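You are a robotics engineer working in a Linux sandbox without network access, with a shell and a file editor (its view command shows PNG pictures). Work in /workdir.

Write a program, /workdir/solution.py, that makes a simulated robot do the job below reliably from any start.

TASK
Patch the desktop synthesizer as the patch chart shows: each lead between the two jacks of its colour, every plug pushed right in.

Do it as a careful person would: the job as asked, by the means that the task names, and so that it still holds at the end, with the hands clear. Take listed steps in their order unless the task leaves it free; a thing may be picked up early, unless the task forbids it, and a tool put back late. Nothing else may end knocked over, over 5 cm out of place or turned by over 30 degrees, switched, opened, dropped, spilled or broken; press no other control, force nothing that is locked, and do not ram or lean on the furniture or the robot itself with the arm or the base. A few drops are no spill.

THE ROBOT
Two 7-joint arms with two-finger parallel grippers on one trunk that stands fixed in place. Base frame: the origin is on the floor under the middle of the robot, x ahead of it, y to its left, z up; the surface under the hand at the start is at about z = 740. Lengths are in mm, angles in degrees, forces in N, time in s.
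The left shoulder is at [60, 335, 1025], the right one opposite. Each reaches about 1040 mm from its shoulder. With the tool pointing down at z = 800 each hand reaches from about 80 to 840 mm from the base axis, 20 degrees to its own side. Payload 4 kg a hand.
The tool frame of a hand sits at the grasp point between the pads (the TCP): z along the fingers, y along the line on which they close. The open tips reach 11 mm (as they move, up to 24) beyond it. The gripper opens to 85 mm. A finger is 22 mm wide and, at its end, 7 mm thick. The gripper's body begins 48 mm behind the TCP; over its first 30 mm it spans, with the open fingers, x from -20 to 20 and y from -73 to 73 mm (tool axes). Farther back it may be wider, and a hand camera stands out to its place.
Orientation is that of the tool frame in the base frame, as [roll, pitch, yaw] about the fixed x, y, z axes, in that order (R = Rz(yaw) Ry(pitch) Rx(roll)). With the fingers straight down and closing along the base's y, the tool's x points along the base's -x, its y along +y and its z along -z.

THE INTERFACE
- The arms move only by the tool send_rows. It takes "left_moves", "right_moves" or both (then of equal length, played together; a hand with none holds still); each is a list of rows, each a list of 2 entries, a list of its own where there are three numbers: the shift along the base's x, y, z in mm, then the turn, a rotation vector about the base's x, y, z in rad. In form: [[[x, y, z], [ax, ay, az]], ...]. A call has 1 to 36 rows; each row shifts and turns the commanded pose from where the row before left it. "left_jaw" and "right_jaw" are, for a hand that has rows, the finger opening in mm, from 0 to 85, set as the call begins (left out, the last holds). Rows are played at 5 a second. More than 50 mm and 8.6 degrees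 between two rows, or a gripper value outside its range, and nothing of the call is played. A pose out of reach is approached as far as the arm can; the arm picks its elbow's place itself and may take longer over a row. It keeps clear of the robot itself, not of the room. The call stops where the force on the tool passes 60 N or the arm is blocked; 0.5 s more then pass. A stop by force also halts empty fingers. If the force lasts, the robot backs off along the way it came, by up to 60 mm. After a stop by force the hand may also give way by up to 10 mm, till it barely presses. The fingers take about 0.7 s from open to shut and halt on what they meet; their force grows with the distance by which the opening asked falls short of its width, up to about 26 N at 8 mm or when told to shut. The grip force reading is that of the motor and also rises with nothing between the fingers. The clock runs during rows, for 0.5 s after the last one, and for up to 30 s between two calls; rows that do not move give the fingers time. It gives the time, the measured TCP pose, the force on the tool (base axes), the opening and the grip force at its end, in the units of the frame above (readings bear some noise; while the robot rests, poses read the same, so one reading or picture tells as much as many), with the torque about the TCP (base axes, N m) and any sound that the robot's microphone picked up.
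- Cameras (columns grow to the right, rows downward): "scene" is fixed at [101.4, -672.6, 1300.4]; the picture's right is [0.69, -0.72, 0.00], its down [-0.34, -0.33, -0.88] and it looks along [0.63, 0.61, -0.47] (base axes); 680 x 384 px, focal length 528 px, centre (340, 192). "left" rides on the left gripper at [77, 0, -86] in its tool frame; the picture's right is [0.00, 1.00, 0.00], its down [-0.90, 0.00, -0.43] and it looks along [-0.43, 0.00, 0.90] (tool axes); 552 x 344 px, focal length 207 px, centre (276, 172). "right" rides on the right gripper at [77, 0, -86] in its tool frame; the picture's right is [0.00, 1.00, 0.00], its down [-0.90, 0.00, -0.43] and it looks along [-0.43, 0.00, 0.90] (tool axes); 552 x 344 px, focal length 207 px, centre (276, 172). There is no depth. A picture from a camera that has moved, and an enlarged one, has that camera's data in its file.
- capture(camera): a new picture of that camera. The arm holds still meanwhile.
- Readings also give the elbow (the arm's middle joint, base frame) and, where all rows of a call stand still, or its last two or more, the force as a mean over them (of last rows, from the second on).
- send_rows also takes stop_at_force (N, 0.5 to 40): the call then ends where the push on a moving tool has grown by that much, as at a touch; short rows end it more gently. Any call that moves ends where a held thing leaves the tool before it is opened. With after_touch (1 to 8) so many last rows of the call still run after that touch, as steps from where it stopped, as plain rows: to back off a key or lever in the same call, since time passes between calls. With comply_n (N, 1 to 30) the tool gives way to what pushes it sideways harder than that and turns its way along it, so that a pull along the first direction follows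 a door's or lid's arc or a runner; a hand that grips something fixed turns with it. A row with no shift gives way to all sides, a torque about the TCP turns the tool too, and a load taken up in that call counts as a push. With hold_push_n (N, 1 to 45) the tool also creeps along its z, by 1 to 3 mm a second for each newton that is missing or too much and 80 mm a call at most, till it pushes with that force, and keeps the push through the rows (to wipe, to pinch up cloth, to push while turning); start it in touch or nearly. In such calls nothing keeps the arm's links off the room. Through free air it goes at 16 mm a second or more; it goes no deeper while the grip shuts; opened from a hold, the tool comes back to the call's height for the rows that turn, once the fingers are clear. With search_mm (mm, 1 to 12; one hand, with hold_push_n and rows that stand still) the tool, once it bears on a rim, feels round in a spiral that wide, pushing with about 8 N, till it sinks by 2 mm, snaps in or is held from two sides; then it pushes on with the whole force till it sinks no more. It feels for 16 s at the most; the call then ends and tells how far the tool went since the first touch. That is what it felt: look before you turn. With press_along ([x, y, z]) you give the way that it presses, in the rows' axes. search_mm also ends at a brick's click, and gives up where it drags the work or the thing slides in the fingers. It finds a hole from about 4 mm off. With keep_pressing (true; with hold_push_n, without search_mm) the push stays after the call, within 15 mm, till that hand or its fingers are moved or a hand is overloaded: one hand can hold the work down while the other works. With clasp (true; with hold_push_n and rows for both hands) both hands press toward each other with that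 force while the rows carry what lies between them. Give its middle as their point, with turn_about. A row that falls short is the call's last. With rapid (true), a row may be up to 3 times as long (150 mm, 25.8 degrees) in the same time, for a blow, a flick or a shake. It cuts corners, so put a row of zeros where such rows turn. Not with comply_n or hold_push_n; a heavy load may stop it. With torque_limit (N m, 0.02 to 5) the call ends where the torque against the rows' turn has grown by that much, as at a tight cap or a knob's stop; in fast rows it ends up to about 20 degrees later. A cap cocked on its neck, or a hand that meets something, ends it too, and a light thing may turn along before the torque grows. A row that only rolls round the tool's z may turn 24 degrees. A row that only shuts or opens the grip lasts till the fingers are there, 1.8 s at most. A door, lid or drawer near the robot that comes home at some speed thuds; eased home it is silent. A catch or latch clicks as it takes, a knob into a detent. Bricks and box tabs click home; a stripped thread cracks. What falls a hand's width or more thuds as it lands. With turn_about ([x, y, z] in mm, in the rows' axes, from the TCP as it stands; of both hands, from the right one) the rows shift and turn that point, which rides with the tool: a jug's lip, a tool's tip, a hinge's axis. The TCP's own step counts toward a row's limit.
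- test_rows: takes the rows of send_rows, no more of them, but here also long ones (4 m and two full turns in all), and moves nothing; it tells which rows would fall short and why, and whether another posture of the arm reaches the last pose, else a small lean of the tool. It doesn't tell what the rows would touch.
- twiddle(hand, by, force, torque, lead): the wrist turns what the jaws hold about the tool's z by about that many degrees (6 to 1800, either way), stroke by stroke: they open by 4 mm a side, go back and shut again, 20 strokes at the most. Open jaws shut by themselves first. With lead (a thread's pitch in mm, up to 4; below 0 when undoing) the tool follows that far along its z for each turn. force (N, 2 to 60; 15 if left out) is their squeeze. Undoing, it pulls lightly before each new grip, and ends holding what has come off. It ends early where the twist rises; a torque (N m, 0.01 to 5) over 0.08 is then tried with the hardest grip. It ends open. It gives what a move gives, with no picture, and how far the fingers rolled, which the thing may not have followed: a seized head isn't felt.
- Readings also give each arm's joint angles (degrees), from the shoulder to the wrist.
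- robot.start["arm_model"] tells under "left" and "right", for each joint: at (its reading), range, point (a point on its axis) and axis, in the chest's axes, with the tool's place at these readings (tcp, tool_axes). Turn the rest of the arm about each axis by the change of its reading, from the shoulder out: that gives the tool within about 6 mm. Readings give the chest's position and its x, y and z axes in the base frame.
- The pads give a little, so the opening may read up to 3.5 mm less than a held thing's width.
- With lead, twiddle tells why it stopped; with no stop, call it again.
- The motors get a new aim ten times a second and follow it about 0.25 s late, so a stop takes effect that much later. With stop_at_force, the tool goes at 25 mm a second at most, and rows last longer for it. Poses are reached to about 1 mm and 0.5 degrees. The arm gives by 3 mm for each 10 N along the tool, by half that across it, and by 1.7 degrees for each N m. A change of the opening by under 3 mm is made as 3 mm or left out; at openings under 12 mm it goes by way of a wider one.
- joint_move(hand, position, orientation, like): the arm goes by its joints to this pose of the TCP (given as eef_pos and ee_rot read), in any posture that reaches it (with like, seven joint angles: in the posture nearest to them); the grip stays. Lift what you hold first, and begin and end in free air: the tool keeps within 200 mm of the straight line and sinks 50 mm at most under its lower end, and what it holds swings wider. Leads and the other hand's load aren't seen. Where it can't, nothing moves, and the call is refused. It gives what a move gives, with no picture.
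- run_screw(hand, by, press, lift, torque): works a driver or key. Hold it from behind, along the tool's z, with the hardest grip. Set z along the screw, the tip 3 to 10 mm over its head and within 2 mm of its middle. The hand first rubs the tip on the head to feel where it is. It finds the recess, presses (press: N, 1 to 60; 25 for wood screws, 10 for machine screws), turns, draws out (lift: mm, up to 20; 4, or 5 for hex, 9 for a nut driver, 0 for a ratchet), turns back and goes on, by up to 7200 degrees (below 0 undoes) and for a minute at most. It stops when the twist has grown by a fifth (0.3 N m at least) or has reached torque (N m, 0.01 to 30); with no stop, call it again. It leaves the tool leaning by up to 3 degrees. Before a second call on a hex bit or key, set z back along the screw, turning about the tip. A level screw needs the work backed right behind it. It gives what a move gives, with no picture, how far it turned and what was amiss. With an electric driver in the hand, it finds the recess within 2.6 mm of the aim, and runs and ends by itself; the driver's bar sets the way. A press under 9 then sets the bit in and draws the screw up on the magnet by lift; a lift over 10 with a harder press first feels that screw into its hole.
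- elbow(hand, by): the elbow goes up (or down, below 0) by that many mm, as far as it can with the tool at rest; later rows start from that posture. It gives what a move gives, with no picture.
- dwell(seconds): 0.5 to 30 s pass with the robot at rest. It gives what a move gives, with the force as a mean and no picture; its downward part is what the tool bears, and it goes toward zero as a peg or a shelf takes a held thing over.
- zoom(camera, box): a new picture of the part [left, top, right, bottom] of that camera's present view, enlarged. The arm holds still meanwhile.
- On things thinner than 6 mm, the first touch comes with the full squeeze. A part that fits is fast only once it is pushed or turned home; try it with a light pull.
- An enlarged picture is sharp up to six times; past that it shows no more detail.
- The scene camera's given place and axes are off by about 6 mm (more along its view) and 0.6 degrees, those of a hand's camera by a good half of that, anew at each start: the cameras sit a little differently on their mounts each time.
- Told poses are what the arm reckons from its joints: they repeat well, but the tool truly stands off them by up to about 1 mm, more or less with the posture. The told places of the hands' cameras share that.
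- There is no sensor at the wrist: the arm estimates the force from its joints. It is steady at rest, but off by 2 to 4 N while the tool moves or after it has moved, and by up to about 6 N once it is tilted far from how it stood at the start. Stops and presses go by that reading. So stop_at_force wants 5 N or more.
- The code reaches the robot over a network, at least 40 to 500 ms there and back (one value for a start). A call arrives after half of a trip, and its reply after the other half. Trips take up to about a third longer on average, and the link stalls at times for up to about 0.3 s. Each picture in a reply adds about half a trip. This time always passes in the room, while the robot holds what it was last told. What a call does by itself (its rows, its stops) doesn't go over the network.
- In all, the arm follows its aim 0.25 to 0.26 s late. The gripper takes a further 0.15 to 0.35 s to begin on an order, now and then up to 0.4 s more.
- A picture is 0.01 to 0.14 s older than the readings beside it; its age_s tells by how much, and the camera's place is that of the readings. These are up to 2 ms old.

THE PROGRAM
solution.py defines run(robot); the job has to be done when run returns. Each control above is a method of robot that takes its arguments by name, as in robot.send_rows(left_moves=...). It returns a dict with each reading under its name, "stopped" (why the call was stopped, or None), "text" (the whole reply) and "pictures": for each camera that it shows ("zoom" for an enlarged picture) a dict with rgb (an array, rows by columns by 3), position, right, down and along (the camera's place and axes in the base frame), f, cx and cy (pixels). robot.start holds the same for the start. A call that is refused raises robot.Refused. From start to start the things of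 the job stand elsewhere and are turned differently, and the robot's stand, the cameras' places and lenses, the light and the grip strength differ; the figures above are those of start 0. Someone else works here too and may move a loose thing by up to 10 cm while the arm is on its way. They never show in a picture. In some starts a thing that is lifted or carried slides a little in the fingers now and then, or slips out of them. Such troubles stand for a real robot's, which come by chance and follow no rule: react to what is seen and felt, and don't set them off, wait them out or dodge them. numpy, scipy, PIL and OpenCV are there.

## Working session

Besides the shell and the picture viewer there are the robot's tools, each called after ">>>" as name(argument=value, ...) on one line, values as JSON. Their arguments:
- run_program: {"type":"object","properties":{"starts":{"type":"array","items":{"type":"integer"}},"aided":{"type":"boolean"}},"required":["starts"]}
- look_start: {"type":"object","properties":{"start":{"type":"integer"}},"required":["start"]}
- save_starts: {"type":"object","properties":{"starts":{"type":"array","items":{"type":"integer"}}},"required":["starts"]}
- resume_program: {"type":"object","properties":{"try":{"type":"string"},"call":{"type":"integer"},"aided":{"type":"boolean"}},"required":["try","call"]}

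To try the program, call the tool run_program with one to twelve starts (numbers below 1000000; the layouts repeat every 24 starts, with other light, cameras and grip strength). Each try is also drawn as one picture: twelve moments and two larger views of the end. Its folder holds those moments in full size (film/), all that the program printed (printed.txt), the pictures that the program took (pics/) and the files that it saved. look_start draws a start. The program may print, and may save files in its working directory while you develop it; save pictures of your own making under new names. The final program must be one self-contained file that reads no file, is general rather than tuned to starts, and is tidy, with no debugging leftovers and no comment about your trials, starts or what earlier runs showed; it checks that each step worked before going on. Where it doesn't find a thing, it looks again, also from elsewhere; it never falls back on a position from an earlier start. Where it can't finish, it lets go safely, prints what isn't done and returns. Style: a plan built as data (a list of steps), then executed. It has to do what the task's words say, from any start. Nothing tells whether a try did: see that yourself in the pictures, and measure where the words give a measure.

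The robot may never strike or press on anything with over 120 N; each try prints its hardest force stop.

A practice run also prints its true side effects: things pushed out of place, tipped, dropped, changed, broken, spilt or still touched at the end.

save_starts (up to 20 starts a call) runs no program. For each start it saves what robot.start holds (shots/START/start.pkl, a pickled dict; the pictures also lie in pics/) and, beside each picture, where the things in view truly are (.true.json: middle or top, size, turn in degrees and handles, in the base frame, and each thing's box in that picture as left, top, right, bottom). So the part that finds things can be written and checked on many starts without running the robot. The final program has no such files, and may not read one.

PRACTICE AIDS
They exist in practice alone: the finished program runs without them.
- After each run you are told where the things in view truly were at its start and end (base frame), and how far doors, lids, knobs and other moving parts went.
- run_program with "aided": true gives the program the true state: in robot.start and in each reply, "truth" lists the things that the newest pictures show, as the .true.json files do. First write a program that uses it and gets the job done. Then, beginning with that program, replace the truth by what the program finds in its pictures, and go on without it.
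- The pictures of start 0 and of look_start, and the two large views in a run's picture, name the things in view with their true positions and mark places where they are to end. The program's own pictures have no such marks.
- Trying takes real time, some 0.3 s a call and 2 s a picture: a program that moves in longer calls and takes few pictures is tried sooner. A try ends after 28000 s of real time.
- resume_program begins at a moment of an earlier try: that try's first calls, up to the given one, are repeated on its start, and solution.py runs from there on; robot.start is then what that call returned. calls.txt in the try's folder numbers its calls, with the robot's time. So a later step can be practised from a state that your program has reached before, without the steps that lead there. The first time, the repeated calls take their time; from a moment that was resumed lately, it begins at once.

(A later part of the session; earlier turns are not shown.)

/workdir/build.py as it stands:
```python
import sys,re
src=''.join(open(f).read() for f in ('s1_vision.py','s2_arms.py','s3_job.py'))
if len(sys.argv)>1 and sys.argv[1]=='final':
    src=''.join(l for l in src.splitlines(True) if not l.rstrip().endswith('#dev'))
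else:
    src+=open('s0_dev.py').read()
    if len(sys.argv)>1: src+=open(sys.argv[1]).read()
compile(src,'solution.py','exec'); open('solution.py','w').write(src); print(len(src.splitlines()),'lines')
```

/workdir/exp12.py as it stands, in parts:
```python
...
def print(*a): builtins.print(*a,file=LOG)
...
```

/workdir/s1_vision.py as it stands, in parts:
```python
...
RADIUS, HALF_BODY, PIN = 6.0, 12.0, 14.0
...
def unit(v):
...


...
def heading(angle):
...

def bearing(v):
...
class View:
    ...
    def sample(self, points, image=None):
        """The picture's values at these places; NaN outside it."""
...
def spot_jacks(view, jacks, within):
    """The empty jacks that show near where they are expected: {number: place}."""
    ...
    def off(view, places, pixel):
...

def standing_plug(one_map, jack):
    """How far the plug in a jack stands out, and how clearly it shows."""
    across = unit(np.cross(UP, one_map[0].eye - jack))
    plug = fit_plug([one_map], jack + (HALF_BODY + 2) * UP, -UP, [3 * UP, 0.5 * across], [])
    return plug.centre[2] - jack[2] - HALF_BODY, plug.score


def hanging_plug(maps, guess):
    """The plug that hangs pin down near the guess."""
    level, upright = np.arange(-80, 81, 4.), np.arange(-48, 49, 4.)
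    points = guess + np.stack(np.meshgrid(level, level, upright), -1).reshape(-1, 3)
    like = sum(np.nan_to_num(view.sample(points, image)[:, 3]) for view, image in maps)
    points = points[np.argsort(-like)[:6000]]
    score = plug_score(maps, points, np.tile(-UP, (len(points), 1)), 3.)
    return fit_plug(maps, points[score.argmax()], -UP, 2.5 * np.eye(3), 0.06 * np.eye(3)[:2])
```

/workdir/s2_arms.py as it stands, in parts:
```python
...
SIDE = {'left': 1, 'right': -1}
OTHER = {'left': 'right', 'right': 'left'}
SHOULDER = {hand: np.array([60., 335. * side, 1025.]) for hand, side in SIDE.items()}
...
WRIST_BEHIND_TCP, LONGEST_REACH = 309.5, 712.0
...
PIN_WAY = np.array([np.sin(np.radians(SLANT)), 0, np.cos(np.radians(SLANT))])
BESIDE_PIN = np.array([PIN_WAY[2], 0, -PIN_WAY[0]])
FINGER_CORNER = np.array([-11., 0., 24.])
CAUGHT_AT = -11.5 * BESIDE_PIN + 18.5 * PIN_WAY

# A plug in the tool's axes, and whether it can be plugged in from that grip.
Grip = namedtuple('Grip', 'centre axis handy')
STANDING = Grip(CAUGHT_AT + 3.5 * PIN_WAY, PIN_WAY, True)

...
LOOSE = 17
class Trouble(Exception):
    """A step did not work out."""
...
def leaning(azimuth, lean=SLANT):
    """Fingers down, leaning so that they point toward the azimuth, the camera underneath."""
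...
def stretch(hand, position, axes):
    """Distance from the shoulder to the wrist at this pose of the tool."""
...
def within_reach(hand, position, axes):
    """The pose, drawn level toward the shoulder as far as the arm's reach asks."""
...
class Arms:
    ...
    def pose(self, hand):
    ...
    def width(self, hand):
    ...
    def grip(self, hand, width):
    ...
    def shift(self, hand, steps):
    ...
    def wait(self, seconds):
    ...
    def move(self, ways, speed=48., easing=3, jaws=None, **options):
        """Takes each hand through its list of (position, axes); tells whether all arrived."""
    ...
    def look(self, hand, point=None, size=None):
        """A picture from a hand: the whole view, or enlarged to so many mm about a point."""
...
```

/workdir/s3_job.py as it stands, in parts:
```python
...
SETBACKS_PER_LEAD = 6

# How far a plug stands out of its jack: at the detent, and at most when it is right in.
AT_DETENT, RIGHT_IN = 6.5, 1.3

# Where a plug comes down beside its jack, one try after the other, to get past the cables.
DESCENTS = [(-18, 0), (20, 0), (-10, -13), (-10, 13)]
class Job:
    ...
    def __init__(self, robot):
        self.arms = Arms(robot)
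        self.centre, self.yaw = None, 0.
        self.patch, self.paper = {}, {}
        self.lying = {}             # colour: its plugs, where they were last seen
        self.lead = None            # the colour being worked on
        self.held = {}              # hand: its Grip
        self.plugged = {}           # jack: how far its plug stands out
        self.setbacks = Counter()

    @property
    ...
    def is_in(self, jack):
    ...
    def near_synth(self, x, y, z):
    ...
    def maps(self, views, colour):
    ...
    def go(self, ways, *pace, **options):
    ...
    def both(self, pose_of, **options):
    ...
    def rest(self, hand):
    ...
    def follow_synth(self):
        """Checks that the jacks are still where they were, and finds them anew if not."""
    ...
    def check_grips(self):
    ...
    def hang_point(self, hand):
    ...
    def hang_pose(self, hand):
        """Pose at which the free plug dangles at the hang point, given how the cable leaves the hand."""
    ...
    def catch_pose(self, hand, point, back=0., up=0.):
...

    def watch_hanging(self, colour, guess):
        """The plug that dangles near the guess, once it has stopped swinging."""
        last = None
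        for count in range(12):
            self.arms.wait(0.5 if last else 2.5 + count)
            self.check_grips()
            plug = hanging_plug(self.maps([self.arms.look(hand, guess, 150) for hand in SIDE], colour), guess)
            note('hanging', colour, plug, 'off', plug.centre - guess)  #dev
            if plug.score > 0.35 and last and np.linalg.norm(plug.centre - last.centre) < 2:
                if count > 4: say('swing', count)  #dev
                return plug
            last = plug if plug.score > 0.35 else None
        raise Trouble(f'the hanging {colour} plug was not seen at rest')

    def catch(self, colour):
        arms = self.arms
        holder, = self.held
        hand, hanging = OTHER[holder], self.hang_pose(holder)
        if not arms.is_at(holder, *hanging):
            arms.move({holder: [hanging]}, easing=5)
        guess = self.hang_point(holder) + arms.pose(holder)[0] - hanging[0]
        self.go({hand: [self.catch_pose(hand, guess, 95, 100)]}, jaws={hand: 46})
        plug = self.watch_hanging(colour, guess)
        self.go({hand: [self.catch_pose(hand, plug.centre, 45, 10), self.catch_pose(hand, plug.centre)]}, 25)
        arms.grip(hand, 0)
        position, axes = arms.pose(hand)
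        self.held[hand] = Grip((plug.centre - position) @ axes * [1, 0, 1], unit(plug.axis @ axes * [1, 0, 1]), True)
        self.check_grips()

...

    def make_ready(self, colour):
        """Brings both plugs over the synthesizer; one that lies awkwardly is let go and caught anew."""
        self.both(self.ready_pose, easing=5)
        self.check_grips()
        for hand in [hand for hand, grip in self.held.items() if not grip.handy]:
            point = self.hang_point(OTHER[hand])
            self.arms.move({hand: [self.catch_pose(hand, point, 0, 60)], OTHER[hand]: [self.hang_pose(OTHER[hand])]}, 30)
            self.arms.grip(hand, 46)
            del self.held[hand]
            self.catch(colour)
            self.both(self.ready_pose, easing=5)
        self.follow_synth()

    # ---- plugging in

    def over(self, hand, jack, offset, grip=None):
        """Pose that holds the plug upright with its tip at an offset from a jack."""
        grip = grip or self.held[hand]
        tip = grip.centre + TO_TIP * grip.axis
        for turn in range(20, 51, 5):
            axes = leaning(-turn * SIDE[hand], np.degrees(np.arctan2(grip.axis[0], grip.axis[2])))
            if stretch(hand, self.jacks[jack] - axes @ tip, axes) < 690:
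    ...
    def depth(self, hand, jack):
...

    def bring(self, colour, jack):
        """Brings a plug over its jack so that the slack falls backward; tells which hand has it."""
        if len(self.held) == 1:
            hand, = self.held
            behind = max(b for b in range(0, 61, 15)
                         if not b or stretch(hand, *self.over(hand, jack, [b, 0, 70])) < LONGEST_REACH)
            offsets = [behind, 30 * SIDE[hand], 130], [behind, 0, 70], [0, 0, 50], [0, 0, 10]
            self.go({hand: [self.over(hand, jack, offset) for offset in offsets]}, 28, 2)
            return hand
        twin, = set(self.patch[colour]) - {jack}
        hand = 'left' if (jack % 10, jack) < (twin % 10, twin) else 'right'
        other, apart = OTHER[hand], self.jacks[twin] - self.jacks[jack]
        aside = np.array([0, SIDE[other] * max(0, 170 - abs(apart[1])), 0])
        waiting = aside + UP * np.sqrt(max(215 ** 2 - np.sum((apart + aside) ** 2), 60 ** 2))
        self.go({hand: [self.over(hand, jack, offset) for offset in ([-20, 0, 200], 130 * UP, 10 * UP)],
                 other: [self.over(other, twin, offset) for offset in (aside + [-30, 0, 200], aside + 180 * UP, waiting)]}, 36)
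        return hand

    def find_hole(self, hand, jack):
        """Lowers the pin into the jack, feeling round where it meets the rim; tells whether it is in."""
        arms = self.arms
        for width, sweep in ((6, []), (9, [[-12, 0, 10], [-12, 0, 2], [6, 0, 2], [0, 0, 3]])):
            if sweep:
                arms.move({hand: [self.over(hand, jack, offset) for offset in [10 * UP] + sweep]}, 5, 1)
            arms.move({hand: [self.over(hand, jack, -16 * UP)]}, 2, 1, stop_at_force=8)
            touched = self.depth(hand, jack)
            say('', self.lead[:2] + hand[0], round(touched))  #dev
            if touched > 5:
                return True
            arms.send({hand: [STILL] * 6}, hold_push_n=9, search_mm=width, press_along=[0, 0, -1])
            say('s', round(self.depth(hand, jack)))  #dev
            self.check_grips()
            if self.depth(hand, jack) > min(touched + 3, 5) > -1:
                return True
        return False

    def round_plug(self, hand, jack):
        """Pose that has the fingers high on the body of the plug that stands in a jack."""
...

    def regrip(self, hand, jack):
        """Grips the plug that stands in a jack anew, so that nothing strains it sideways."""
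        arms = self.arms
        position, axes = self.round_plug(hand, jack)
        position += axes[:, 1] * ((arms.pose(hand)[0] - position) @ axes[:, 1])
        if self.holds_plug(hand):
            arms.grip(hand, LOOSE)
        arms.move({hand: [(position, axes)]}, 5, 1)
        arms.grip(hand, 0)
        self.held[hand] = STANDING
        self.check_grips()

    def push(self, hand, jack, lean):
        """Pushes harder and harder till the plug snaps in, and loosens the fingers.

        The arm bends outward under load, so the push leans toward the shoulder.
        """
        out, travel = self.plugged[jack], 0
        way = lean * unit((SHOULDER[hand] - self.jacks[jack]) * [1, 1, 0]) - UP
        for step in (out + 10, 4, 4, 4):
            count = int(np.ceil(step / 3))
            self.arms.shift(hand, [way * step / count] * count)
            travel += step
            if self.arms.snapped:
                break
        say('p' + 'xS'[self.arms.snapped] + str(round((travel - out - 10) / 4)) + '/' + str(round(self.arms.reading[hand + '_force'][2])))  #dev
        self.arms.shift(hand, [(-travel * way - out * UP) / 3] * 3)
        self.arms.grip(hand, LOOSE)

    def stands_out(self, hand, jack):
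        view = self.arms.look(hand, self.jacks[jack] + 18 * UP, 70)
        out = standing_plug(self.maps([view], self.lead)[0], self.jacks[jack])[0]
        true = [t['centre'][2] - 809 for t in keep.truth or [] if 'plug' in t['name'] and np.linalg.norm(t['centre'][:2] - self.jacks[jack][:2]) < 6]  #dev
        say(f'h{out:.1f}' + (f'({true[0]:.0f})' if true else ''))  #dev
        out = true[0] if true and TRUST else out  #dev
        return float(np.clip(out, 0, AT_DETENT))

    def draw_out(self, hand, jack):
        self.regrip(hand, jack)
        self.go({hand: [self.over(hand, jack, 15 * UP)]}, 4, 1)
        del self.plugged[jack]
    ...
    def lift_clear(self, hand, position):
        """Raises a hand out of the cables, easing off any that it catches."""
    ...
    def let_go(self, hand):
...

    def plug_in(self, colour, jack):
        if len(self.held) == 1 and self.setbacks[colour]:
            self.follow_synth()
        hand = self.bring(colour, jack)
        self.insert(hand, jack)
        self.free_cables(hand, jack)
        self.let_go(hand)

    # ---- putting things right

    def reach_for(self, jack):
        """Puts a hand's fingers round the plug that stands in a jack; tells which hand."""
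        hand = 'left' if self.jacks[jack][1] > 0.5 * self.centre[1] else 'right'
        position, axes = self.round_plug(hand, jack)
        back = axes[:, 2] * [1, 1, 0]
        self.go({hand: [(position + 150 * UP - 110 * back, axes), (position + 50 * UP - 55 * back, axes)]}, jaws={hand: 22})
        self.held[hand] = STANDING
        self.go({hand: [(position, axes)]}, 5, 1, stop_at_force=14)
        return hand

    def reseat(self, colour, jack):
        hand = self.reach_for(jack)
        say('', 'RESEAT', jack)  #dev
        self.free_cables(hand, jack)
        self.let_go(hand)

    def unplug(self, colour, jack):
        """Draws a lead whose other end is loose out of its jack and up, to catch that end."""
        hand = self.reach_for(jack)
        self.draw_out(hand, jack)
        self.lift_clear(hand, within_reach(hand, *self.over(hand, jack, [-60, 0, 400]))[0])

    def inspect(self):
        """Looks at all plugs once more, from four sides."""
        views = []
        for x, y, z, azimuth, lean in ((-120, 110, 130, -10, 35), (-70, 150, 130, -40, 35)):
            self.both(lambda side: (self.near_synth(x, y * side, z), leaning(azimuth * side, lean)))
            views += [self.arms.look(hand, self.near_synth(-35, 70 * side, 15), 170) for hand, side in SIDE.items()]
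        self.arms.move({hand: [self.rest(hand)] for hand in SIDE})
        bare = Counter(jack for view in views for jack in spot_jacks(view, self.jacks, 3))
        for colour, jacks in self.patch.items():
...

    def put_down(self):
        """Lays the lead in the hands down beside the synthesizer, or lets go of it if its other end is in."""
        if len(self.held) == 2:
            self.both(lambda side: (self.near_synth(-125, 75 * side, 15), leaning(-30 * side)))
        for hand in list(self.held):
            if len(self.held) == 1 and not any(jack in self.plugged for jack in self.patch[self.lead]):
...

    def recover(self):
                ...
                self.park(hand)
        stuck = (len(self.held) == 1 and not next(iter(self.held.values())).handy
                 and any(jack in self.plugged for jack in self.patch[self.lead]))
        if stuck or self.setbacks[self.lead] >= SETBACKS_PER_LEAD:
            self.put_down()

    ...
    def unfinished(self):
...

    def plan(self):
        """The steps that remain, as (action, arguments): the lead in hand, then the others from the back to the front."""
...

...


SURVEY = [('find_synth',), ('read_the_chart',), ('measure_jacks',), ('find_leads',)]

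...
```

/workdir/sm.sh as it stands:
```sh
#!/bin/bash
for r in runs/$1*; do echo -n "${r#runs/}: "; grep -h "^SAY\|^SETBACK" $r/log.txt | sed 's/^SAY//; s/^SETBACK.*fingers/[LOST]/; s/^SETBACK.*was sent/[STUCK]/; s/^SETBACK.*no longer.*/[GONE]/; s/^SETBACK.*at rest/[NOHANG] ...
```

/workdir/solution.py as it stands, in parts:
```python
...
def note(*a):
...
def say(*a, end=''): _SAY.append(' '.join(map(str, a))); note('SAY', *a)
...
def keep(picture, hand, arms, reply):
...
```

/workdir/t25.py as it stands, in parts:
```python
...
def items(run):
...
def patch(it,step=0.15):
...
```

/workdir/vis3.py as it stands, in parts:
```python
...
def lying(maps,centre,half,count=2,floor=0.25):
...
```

```bash
cd /workdir && awk '/===== plug_in red 2/,/===== pick pink/' runs/027_start61/log.txt | cut -c1-190 | head -70; sed -n '/def push/,/def let_go/p' old_s3b.py | head -60
```

```text
===== plug_in red 2
call 233
   t 426.6 l [623.1, 103.9, 854.1] [-179.9, 37.9, 160.4] F [1.6, 2.1, -0.1] w 11.5 q [3, 40, -28, 111, 112, 19, 74]
   t 426.6 r [667.7, -76.5, 966.3] [-180.0, 34.9, -159.8] F [-0.4, 0.6, 0.1] w 11.5 q [-12, 48, -66, 90, 76, 49, 124]
  pic 67 left real 1019
   t 429.3 l [622.8, 103.4, 844.4] [179.9, 38.1, 159.8] F [2.2, 1.4, 0.8] w 11.5 q [2, 42, -30, 111, 116, 21, 71]
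   !! stopped in row 9 (left hand): the force on the tool changed by as much as was asked; the commanded pose now lies on the row's line, as far along as the tool got ["stopped in row 9 (lef
SAY  rel -1
   t 432.5 l [622.7, 104.2, 836.1] [179.7, 38.9, 159.9] F [2.1, 0.5, 1.2] w 11.5 q [1, 44, -32, 112, 121, 24, 67]
   !! stopped in row 6 (left hand): it sank and bears again, or is held from two sides; the commanded pose is now the measured one ['the left tool went since the first touch: [-0.3, 0.8, -8.
SAY s 7
   t 433.7 l [622.6, 104.2, 836.1] [179.7, 38.9, 159.9] F [2.2, 0.9, 1.1] w 17.3 q [1, 44, -32, 112, 121, 24, 67]
   t 434.7 l [624.0, 104.2, 840.7] [180.0, 34.8, 160.0] F [1.1, 1.7, 0.6] w 17.3 q [10, 40, -18, 108, 99, 12, 84]
   t 435.9 l [624.5, 103.7, 840.4] [-179.9, 34.8, 160.0] F [1.2, 1.0, 1.0] w 11.5 q [10, 40, -18, 108, 100, 12, 84]
   t 437.7 l [623.4, 104.1, 834.4] [180.0, 35.9, 159.9] F [2.4, 0.2, 14.4] w 11.5 q [7, 41, -23, 109, 110, 16, 74]
   !! None ['heard: snap']
SAY pS0/14
   t 438.9 l [624.0, 104.0, 834.6] [-179.9, 35.0, 160.0] F [0.8, 1.3, 3.7] w 11.5 q [9, 41, -20, 108, 104, 13, 79]
   t 440.1 l [624.2, 103.4, 833.9] [-179.9, 34.9, 160.0] F [1.5, 1.2, 1.9] w 17.3 q [9, 41, -20, 108, 104, 13, 79]
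  pic 68 left real 1061
SAY h-0.0(0)
   t 441.7 l [624.3, 103.5, 834.2] [-179.9, 35.0, 160.0] F [1.4, 0.9, 2.0] w 20.5 q [9, 41, -20, 108, 104, 13, 79]
   t 447.3 l [586.1, 117.7, 954.1] [-179.9, 35.0, 160.1] F [2.0, 2.8, -0.3] w 20.5 q [-7, 28, -42, 109, 60, 24, 124]
   t 449.1 l [540.4, 277.6, 1019.9] [-179.9, 25.0, 179.7] F [1.3, 1.0, -0.6] w 20.5 q [-37, 18, -57, 105, 32, 44, 145]
===== plug_in red 16
call 247
   t 451.8 r [667.6, -45.2, 855.8] [180.0, 35.0, -159.8] F [0.2, -0.4, 1.6] w 11.5 q [-4, 56, -56, 94, 92, 42, 106]
  pic 69 right real 1085
   t 454.8 r [668.8, -45.8, 843.7] [179.9, 34.9, -159.9] F [-0.9, 1.0, 3.1] w 11.5 q [-4, 57, -54, 94, 94, 41, 104]
   !! stopped in row 11 (right hand): the force on the tool changed by as much as was asked; the commanded pose now lies on the row's line, as far along as the tool got ["stopped in row 11 (
SAY  rer 1
   t 468.8 r [666.6, -46.5, 835.4] [-180.0, 34.7, -159.7] F [-0.2, -0.4, 2.5] w 10.9 q [-3, 57, -52, 95, 94, 40, 103]
   !! stopped in row 6 (right hand): it sank and bears again, or is held from two sides; the commanded pose is now the measured one ['the right tool went since the first touch: [-2.2, -0.6, 
SAY s 9
   t 470.0 r [666.6, -46.5, 835.4] [-180.0, 34.7, -159.7] F [-0.9, -0.3, 3.0] w 16.3 q [-3, 57, -52, 95, 94, 40, 103]
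   t 471.0 r [673.5, -43.9, 840.2] [179.8, 35.1, -160.3] F [-3.1, 0.5, -1.7] w 16.6 q [-3, 57, -52, 93, 94, 40, 104]
   t 472.2 r [673.4, -44.2, 841.4] [179.8, 35.1, -160.2] F [-2.7, -0.7, -2.3] w 10.9 q [-3, 57, -53, 93, 94, 40, 104]
   t 474.0 r [672.6, -44.0, 838.3] [-179.7, 36.5, -159.9] F [0.1, -1.4, 16.2] w 10.9 q [-2, 57, -51, 95, 98, 39, 100]
   t 475.0 r [672.1, -44.2, 837.8] [-179.8, 36.8, -159.9] F [0.1, -1.6, 20.2] w 10.9 q [-2, 57, -51, 95, 98, 39, 99]
   t 476.0 r [672.4, -43.8, 836.9] [-179.7, 37.1, -159.8] F [-0.2, -1.0, 23.3] w 10.9 q [-2, 57, -51, 96, 100, 39, 98]
   t 477.0 r [672.9, -43.9, 832.5] [-179.8, 36.9, -159.9] F [2.1, 0.3, 24.4] w 10.9 q [-2, 57, -51, 95, 100, 38, 97]
   !! None ['heard: snap']
SAY pS3/24
   t 478.2 r [673.9, -43.5, 832.8] [-179.9, 35.2, -160.0] F [-0.4, 0.3, -1.5] w 10.9 q [-2, 57, -51, 94, 95, 39, 102]
   t 479.5 r [674.1, -43.7, 834.4] [-179.9, 35.2, -160.0] F [-1.1, -0.4, -0.6] w 16.3 q [-2, 57, -51, 94, 95, 39, 103]
  pic 70 right real 1208
SAY h-0.5(0)
   t 481.0 r [673.7, -43.7, 834.0] [-180.0, 35.2, -160.0] F [-1.0, -0.5, -0.3] w 19.8 q [-2, 57, -51, 94, 94, 39, 102]
   t 486.7 r [635.5, -57.7, 954.5] [-179.9, 35.2, -160.0] F [0.1, -1.5, -4.0] w 20.5 q [-9, 45, -62, 95, 77, 46, 116]
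   t 488.9 r [539.7, -262.2, 1021.0] [-180.0, 24.9, -179.8] F [-0.8, 0.8, -0.4] w 20.5 q [-44, 30, -79, 104, 51, 56, 126]
===== pick pink
    def push_home(self, hand, jack):
        """Pushes till the plug snaps in. The arm bends outward under load, so the push leans toward the shoulder."""
        inward = unit((SHOULDER[hand] - self.jacks[jack]) * [1, 1, 0])
        for lean, force in ((0.28, 16), (0.5, 18), (0.1, 20)):
            row = [(2 * (lean * inward - UP)).tolist(), [0, 0, 0]]
            self.arms.send({hand: [row] * 13}, stop_at_force=force)
            snapped = self.arms.heard('snap')
            say('p' + 'xS'[snapped] + '!' * (not self.arms.reading['stopped']), round(self.depth(hand, jack)))  #dev
            if not self.arms.reading['stopped']:
                self.arms.send({hand: [[(-8 * np.array(row[0])).tolist(), [0, 0, 0]]]})
            if snapped:
                return True
        return False

    def lift_clear(self, hand, position):
        """Raises a hand out of the cables, easing off any that it catches."""
        arms = self.arms
        axes = arms.pose(hand)[1]
        ahead = unit(axes[:, 2] * [1, 1, 0])
        for ease in (15 * ahead - 8 * UP, -20 * ahead - 8 * UP, 20 * axes[:, 1] - 8 * UP, -20 * axes[:, 1] - 8 * UP):
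            if arms.move({hand: [(position, axes)]}, 25, 1, stop_at_force=6):
                return
            say('CAUGHT', round(arms.pose(hand)[0][2] - self.centre[2]))  #dev
            arms.move({hand: [(arms.pose(hand)[0] + ease, axes)]}, 12, 1)
        arms.move({hand: [(position, axes)]}, 10, 1)

    def let_go(self, hand):
```

```bash
cd /workdir && cat > t31.py <<'EOF'
from t28 import *
UP=S.UP
def rim(view,jack):
    light=np.log(view.rgb.sum(-1,keepdims=True)+10)
    arc=np.array([S.heading(S.bearing(view.eye-jack)+a) for a in range(-50,51,10)])
    outs=np.arange(-4,10,0.1)
    r,b=(view.sample(jack+rad*arc+(h+outs[:,None,None])*UP,light)[...,0] for rad,h in ((5.3,23.9),(5.9,22.2)))
    sc=np.percentile(np.nan_to_num(r-b),35,axis=1)
    return outs[sc.argmax()],sc.max()
for run in sorted({it['run'] for it in D}):
    for h in S.SIDE:
        print(run,h[0],' '.join(f"{it['j']}:{rim(it['v'],it['jack'])[0]:.1f}"+(f"({it['true']:.0f})" if it['true'] else '') for it in D if it['run']==run and it['v'].hand==h))
EOF
python3 t31.py
```

```text
027_start0 l 1:0.0 4:0.1 5:-0.1 6:-0.2 2:-0.2 13:0.2 10:0.3 10:-0.1
027_start0 r 12:-0.1 17:-0.2 19:0.1 18:-0.1 9:0.2 3:0.3
027_start10 l 1:1.4(1) 4:-0.5 5:-0.5 6:-0.5 13:-0.2 0:0.0
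027_start10 r 12:2.7(2) 12:-0.3 17:0.0 18:0.0 9:0.3 14:-0.1
027_start17 l 4:-0.7 1:-0.1 6:-1.1 5:-0.7 13:-0.8 2:-0.6 0:-0.6 10:-0.6
027_start17 r 17:-0.1 12:-0.6 18:-0.4 19:-0.4 9:0.3 16:-0.6 14:-0.2 3:-0.7
027_start22 l 4:-0.1 1:0.1 6:-0.2 5:-0.1 13:0.2 2:0.1 0:-0.3 10:0.1
027_start22 r 17:-0.2 12:-0.1 18:-0.5 19:-0.2 9:0.2 16:-0.1 14:-0.1 3:-0.2 3:-0.3
027_start27 l 4:-0.6 1:-0.3 6:-0.5 5:0.1 13:0.1 2:0.0 0:-0.3 10:-1.3
027_start27 r 17:-0.3 12:5.3(6) 12:-0.8 18:-0.4 19:-0.5 9:0.6 16:-0.2 14:-0.1 3:-0.6 3:-1.3
027_start32 l 1:-0.2
027_start32 r 12:-0.3
027_start5 l 4:-0.3 1:-0.1 6:-0.4 5:0.7 2:0.1 13:-0.1 0:-0.2 10:0.6 10:-0.1
027_start5 r 17:0.3 12:4.6(6) 12:5.2(4) 18:0.0 19:-0.1 16:0.9(1) 9:0.7 14:0.2 3:0.2 3:0.2
027_start61 l 1:0.1 4:0.0 5:0.5 6:0.3 2:0.1 13:0.4 10:0.2 10:0.5 0:-0.2
027_start61 r 12:1.9(2) 12:-0.1 17:-0.3 19:-0.4 18:-0.2 16:-0.6 9:-0.3 3:0.2 3:0.0 3:-0.1
```

```bash
cd /workdir && cp s3_job.py old_s3c.py && cp s1_vision.py old_s1c.py && python3 - <<'EOF'
import re
s=open('s1_vision.py').read()
a=s.index('def standing_plug'); b=s.index('def hanging_plug')
s=s[:a]+'''def rim_height(view, jack):
    """How far the plug in a jack stands out, by the light rim round its top; None where no rim shows."""
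    light = np.log(view.rgb.sum(-1, keepdims=True) + 10)
    arc = np.array([heading(bearing(view.eye - jack) + angle) for angle in range(-50, 51, 10)])
    outs = np.arange(-4, 10, 0.1)
    rim, below = (view.sample(jack + radius * arc + (2 * HALF_BODY - down + outs[:, None, None]) * UP, light)[..., 0]
                  for radius, down in ((RADIUS - 0.7, 0.1), (RADIUS - 0.1, 1.8)))
    step = np.percentile(np.nan_to_num(rim - below), 35, axis=1)
    return float(outs[step.argmax()]) if step.max() > 0.55 else None


'''+s[b:]
open('s1_vision.py','w').write(s)

s=open('s2_arms.py').read()
s=s.replace("CAUGHT_AT = -11.5 * BESIDE_PIN + 18.5 * PIN_WAY\n","")
s=s.replace("STANDING = Grip(CAUGHT_AT + 3.5 * PIN_WAY, PIN_WAY, True)","UPRIGHT = Grip(22 * PIN_WAY - 11.5 * BESIDE_PIN, PIN_WAY, True)")
open('s2_arms.py','w').write(s)

s=open('s3_job.py').read()
s=s.replace('CAUGHT_AT','UPRIGHT.centre').replace('STANDING','UPRIGHT')
s=s.replace('''# How far a plug stands out of its jack: at the detent, and at most when it is right in.
AT_DETENT, RIGHT_IN = 6.5, 1.3
''','''# How far a plug stands out of its jack: at the detent, at most when it is right in, and beyond doubt.
AT_DETENT, RIGHT_IN, SURELY_IN = 6.5, 1.2, 0.7
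''')
s=s.replace('''        self.setbacks = Counter()
''','''        self.rechecked = set()      # jacks whose plugs were looked at a second time from close by
        self.setbacks = Counter()
''')
# hanging
a=s.index('    def watch_hanging'); b=s.index('    def catch(self')
s=s[:a]+'''    def watch_hanging(self, colour, guess):
        """The plug that dangles near the guess, once it has stopped swinging."""
        last, misses = None, 0
        for count in range(12):
            self.arms.wait(0.5 if last else 2.5 + 2 * misses)
            self.check_grips()
            plug = hanging_plug(self.maps([self.arms.look(hand, guess, 150) for hand in SIDE], colour), guess)
            note('hanging', colour, plug, 'off', plug.centre - guess)  #dev
            if plug.score > 0.35 and last and np.linalg.norm(plug.centre - last.centre) < 2:
                if count > 4: say('swing', count)  #dev
                return plug
            last, misses = (plug, misses) if plug.score > 0.35 else (None, misses + 1)
            if misses > 3:
                break
        raise Trouble(f'the hanging {colour} plug was not seen at rest')

'''+s[b:]
s=s.replace('''        self.go({hand: [self.catch_pose(hand, guess, 95, 100)]}, jaws={hand: 46})
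''','''        back, up = WATCHING[self.setbacks[colour] % len(WATCHING)]
        self.go({hand: [self.catch_pose(hand, guess, back, up)]}, jaws={hand: 46})
''')
s=s.replace('''# Where a plug comes down''','''# From how far back and up a hand watches a dangling plug, one try after the other.
WATCHING = [(95, 100), (95, 50), (130, 130)]

# Where a plug comes down''')
# make_ready
a=s.index('    def make_ready'); b=s.index('    # ---- plugging in')
s=s[:a]+'''    def take_anew(self, colour, hand):
        """Lets a plug that lies awkwardly in the fingers dangle from the other hand, and catches it."""
        arms, holder = self.arms, OTHER[hand]
        position, axes = self.hang_pose(holder)
        arms.move({holder: [(position - 90 * UP, axes)]}, 36)
        arms.move({hand: [self.catch_pose(hand, self.hang_point(holder), 30, 70)], holder: [(position, axes)]}, 30)
        arms.grip(hand, 46)
        del self.held[hand]
        self.catch(colour)

    def make_ready(self, colour):
        """Brings both plugs over the synthesizer, each in a grip to plug in from."""
        self.both(self.ready_pose, easing=5)
        self.check_grips()
        for hand in [hand for hand, grip in self.held.items() if not grip.handy]:
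            self.take_anew(colour, hand)
            self.both(self.ready_pose, easing=5)
        self.follow_synth()

'''+s[b:]
# bring
a=s.index('    def bring'); b=s.index('    def find_hole')
s=s[:a]+'''    def waiting_way(self, hand, jack, busy):
        """Way to where a hand holds its plug while the other hand works at the busy jack."""
        apart = self.jacks[jack] - self.jacks[busy]
        aside = np.array([0, SIDE[hand] * max(0, 170 - abs(apart[1])), 0])
        waiting = aside + UP * np.sqrt(max(215 ** 2 - np.sum((apart + aside) ** 2), 60 ** 2))
        return [self.over(hand, jack, offset, UPRIGHT) for offset in (aside + [-30, 0, 200], aside + 180 * UP, waiting)]

    def twin(self, jack):
        return sum(self.patch[self.lead]) - jack

    def hand_for(self, jack):
        twin = self.twin(jack)
        return 'left' if (jack % 10, jack) < (twin % 10, twin) else 'right'

    def bring(self, hand, jack):
        """Brings a plug over its jack so that the slack falls backward."""
        if len(self.held) == 2:
            self.go({hand: [self.over(hand, jack, offset) for offset in ([-20, 0, 200], 130 * UP, 10 * UP)],
                     OTHER[hand]: self.waiting_way(OTHER[hand], self.twin(jack), jack)}, 36)
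            return
        behind = max(b for b in range(0, 61, 15) if not b or stretch(hand, *self.over(hand, jack, [b, 0, 70])) < LONGEST_REACH)
        offsets = [behind, 30 * SIDE[hand], 130], [behind, 0, 70], [0, 0, 50], [0, 0, 10]
        self.go({hand: [self.over(hand, jack, offset) for offset in offsets]}, 28, 2)

'''+s[b:]
a=s.index('    def regrip'); b=s.index('    def lift_clear')
s=s[:a]+'''    def regrip(self, hand, jack):
        """Shuts the loosened fingers on the plug that stands in a jack, so that nothing strains it sideways."""
        arms = self.arms
        position, axes = self.round_plug(hand, jack)
        position += axes[:, 1] * np.clip((arms.pose(hand)[0] - position) @ axes[:, 1], -1, 1)
        arms.move({hand: [(position, axes)]}, 5, 1)
        arms.grip(hand, 0)
        self.held[hand] = UPRIGHT
        if arms.width(hand) < RADIUS:
            del self.plugged[jack]
        self.check_grips()

    def push(self, hand, jack, lean):
        """Pushes harder and harder till the plug has snapped in and bears firmly, then eases off.

        The arm bends outward under load, so the push leans toward the shoulder.
        """
        arms = self.arms
        way = lean * unit((SHOULDER[hand] - self.jacks[jack]) * [1, 1, 0]) - UP
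        start, travel = arms.pose(hand)[0], 0
        for step in (self.plugged.get(jack, AT_DETENT) + 10, 4, 4, 4):
            count = int(np.ceil(step / 3))
            arms.shift(hand, [way * step / count] * count)
            travel += step
            say('p' + 'xS'[arms.snapped] + str(round(arms.reading[hand + '_force'][2])))  #dev
            if arms.snapped and arms.reading[hand + '_force'][2] > 14:
                break
        sunk = (start - arms.pose(hand)[0])[2] - 1
        arms.shift(hand, [(-travel * way - sunk * UP) / 3] * 3)

    def stands_out(self, hand, jack, unseen):
        out = rim_height(self.arms.look(hand, self.jacks[jack] + 18 * UP, 70), self.jacks[jack])
        true = [t['centre'][2] - 809 for t in keep.truth or [] if 'plug' in t['name'] and np.linalg.norm(t['centre'][:2] - self.jacks[jack][:2]) < 6]  #dev
        say(('h?' if out is None else f'h{out:.1f}') + (f'({true[0]:.0f})' if true and true[0] else ''))  #dev
        return unseen if out is None else max(out, 0)

    def loosen(self, hand, jack):
        """Loosens the fingers and gauges the plug; where its rim is hidden, the snap has to tell."""
        self.arms.grip(hand, LOOSE)
        self.plugged[jack] = min(self.stands_out(hand, jack, 0 if self.arms.snapped else RIGHT_IN), AT_DETENT)

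    def askew(self, hand, jack, surely):
        """The trouble of a plug that won't go in; the hand takes it out of the cables."""
        self.lift_clear(hand, self.over(hand, jack, 130 * UP)[0])
        self.held[hand] = self.held[hand]._replace(handy=not surely)
        return Trouble(f'the {self.lead} plug did not go into its jack')

    def insert(self, hand, jack):
        """Finds the jack from just above it and pushes the plug in; the fingers loosen only once it stays there."""
        self.check_grips()
        self.arms.snapped = False
        self.arms.look(hand, self.jacks[jack] + 15 * UP, 90)  #dev
        if not self.find_hole(hand, jack):
            raise self.askew(hand, jack, self.setbacks[self.lead] % 2)
        self.push(hand, jack, 0.28)
        if self.arms.snapped or self.stands_out(hand, jack, np.inf) < AT_DETENT + 1:
            self.loosen(hand, jack)

    def press(self, hand, jack):
        """Pushes a plug that stands out once more, from a fresh grip."""
        if self.plugged.get(jack, 0) > SURELY_IN:
            say('RE')  #dev
            self.regrip(hand, jack)
            self.arms.snapped = False
            self.push(hand, jack, 0.22)
            self.loosen(hand, jack)

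    def draw_out(self, hand, jack):
        if jack in self.plugged:
            self.regrip(hand, jack)
            del self.plugged[jack]
        self.arms.move({hand: [self.over(hand, jack, 15 * UP)]}, 4, 1)
        self.check_grips()

    def work_home(self, hand, jack):
        """A plug that won't go right in has a cable under it: it is drawn out and comes down another way."""
        self.press(hand, jack)
        for x, y in DESCENTS:
            if self.is_in(jack):
                break
            say('AGAIN', x, y)  #dev
            self.draw_out(hand, jack)
            self.arms.move({hand: [self.over(hand, jack, 75 * UP)]}, 12, 1, stop_at_force=6)
            offsets = [x, y, -self.depth(hand, jack)], [x, y, 8], [0, 0, 8]
            self.arms.move({hand: [self.over(hand, jack, offset) for offset in offsets]}, 10, 1)
            self.insert(hand, jack)
            self.press(hand, jack)
        if jack not in self.plugged:
            raise self.askew(hand, jack, True)
        self.let_go(hand)

'''+s[b:]
a=s.index('    def plug_in'); b=s.index('    def put_down')
s=s[:a]+'''    def plug_in(self, colour, jack):
        if len(self.held) == 1 and self.setbacks[colour]:
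            self.follow_synth()
        hand = self.hand_for(jack) if len(self.held) == 2 else next(iter(self.held))
        self.bring(hand, jack)
        self.insert(hand, jack)
        self.work_home(hand, jack)

    # ---- putting things right

    def reach_for(self, hand, jack):
        """Puts a hand's fingers round the plug that stands in a jack."""
        position, axes = self.round_plug(hand, jack)
        back = axes[:, 2] * [1, 1, 0]
        self.go({hand: [(position + 150 * UP - 110 * back, axes), (position + 50 * UP - 55 * back, axes)]}, jaws={hand: 22})
        self.held[hand] = UPRIGHT
        self.go({hand: [(position, axes)]}, 5, 1, stop_at_force=14)

    def reseat(self, colour, jack):
        hand = self.hand_for(jack)
        say('', 'RESEAT', jack)  #dev
        self.reach_for(hand, jack)
        self.plugged[jack] = min(self.stands_out(hand, jack, self.plugged[jack]), AT_DETENT)
        self.rechecked.add(jack)
        self.work_home(hand, jack)

    def unplug(self, colour, jack):
        """Draws a lead out again whose other end is loose, or askew in the other hand, to catch that end anew."""
        hand = OTHER[next(iter(self.held))] if self.held else self.hand_for(jack)
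        say('', 'UNPLUG', jack)  #dev
        if self.held:
            self.arms.move({OTHER[hand]: self.waiting_way(OTHER[hand], self.twin(jack), jack)[1:]}, 36)
        self.reach_for(hand, jack)
        self.draw_out(hand, jack)
        height = 150 if len(self.held) == 2 else 400
        self.lift_clear(hand, within_reach(hand, *self.over(hand, jack, [-0.15 * height, 0, height]))[0])

    def inspect(self):
        """Looks at all plugs once more, from four sides."""
        views = []
        for x, y, z, azimuth in ((-70, 150, 130, -40), (-120, 110, 130, -10)):
            self.both(lambda side: (self.near_synth(x, y * side, z), leaning(azimuth * side)))
            views += [self.arms.look(hand, self.near_synth(-35, 70 * side, 15), 170) for hand, side in SIDE.items()]
        self.follow_synth()
        self.arms.move({hand: [self.rest(hand)] for hand in SIDE})
        bare = {jack for view in views for jack in spot_jacks(view, self.jacks, 3)}
        for jack in list(self.plugged):
            seen = sorted(out for out in (rim_height(view, self.jacks[jack]) for view in views) if out is not None)
            note('inspect', jack, np.round(seen, 1), jack in bare)  #dev
            if jack in bare and not seen:
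                del self.plugged[jack]
            elif seen and seen[(len(seen) - 1) // 2] > RIGHT_IN and jack not in self.rechecked:
                self.plugged[jack] = min(seen[(len(seen) - 1) // 2], AT_DETENT)

'''+s[b:]
s=s.replace('''        stuck = (len(self.held) == 1 and not next(iter(self.held.values())).handy
                 and any(jack in self.plugged for jack in self.patch[self.lead]))
        if stuck or self.setbacks[self.lead] >= SETBACKS_PER_LEAD:''','''        if self.setbacks[self.lead] >= SETBACKS_PER_LEAD:''')
a=s.index('    def plan(self'); b=s.index('SURVEY = ')
s=s[:a]+'''    def turn_of(self, colour):
        """The lead in hand comes first, then those on the right, then those on the left, each side from the back."""
        x, y, _ = min((plug.centre for plug in self.lying.get(colour, [])), key=lambda c: c[0], default=(0, np.inf, 0))
        return not (self.held and colour == self.lead), y > self.centre[1], -x

    def steps_for(self, colour):
        jacks = self.patch[colour]
        empty = [jack for jack in jacks if jack not in self.plugged]
        grips = list(self.held.values()) if colour == self.lead else []
        steps, in_hand = [], len(grips)
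        if len(empty) == 1 and not any(grip.handy for grip in grips):
            steps, in_hand, empty = [('unplug', colour, sum(jacks) - empty[0])], in_hand + 1, jacks
        if empty == jacks:
            steps += [('pick', colour), ('catch', colour)][in_hand:] + [('make_ready', colour)]
        steps += [('plug_in', colour, jack) for jack in empty]
        return steps + [('reseat', colour, jack) for jack in jacks if jack not in empty and not self.is_in(jack)]

    def plan(self):
        """The steps that remain, as (action, arguments)."""
        steps = [step for colour in sorted(self.unfinished(), key=self.turn_of)
                 if self.setbacks[colour] < SETBACKS_PER_LEAD for step in self.steps_for(colour)]
        return steps + [('inspect',)] if steps else []


'''+s[b:]
open('s3_job.py','w').write(s)
EOF
sed -i "s/s\/^SETBACK.\*its jack/s\/^SETBACK.*its jack/" sm.sh; python3 build.py && python3 -m pyflakes solution.py 2>/dev/null | head; grep -n "standing_plug\|TRUST" solution.py
```

```text
1251 lines
1216:RESUME = None; TRUST = True
```

```bash
cd /workdir && python3 - <<'EOF'
s=open('s3_job.py').read()
s=s.replace('''        """The lead in hand comes first, then those on the right, then those on the left, each side from the back."""''','''        """Leads that are begun come first, then those on the right, then those on the left, each side from the back."""''')
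s=s.replace('''        return not (self.held and colour == self.lead), y > self.centre[1], -x''','''        in_hand, begun = self.held and colour == self.lead, set(self.patch[colour]) & set(self.plugged)
        return not in_hand, not begun, y > self.centre[1], -x''')
open('s3_job.py','w').write(s)
s=open('s0_dev.py').read()
s=s.replace('> 3200','> 4200').replace('; TRUST = True','')
open('s0_dev.py','w').write(s)
EOF
python3 build.py
```

```text
1252 lines
```

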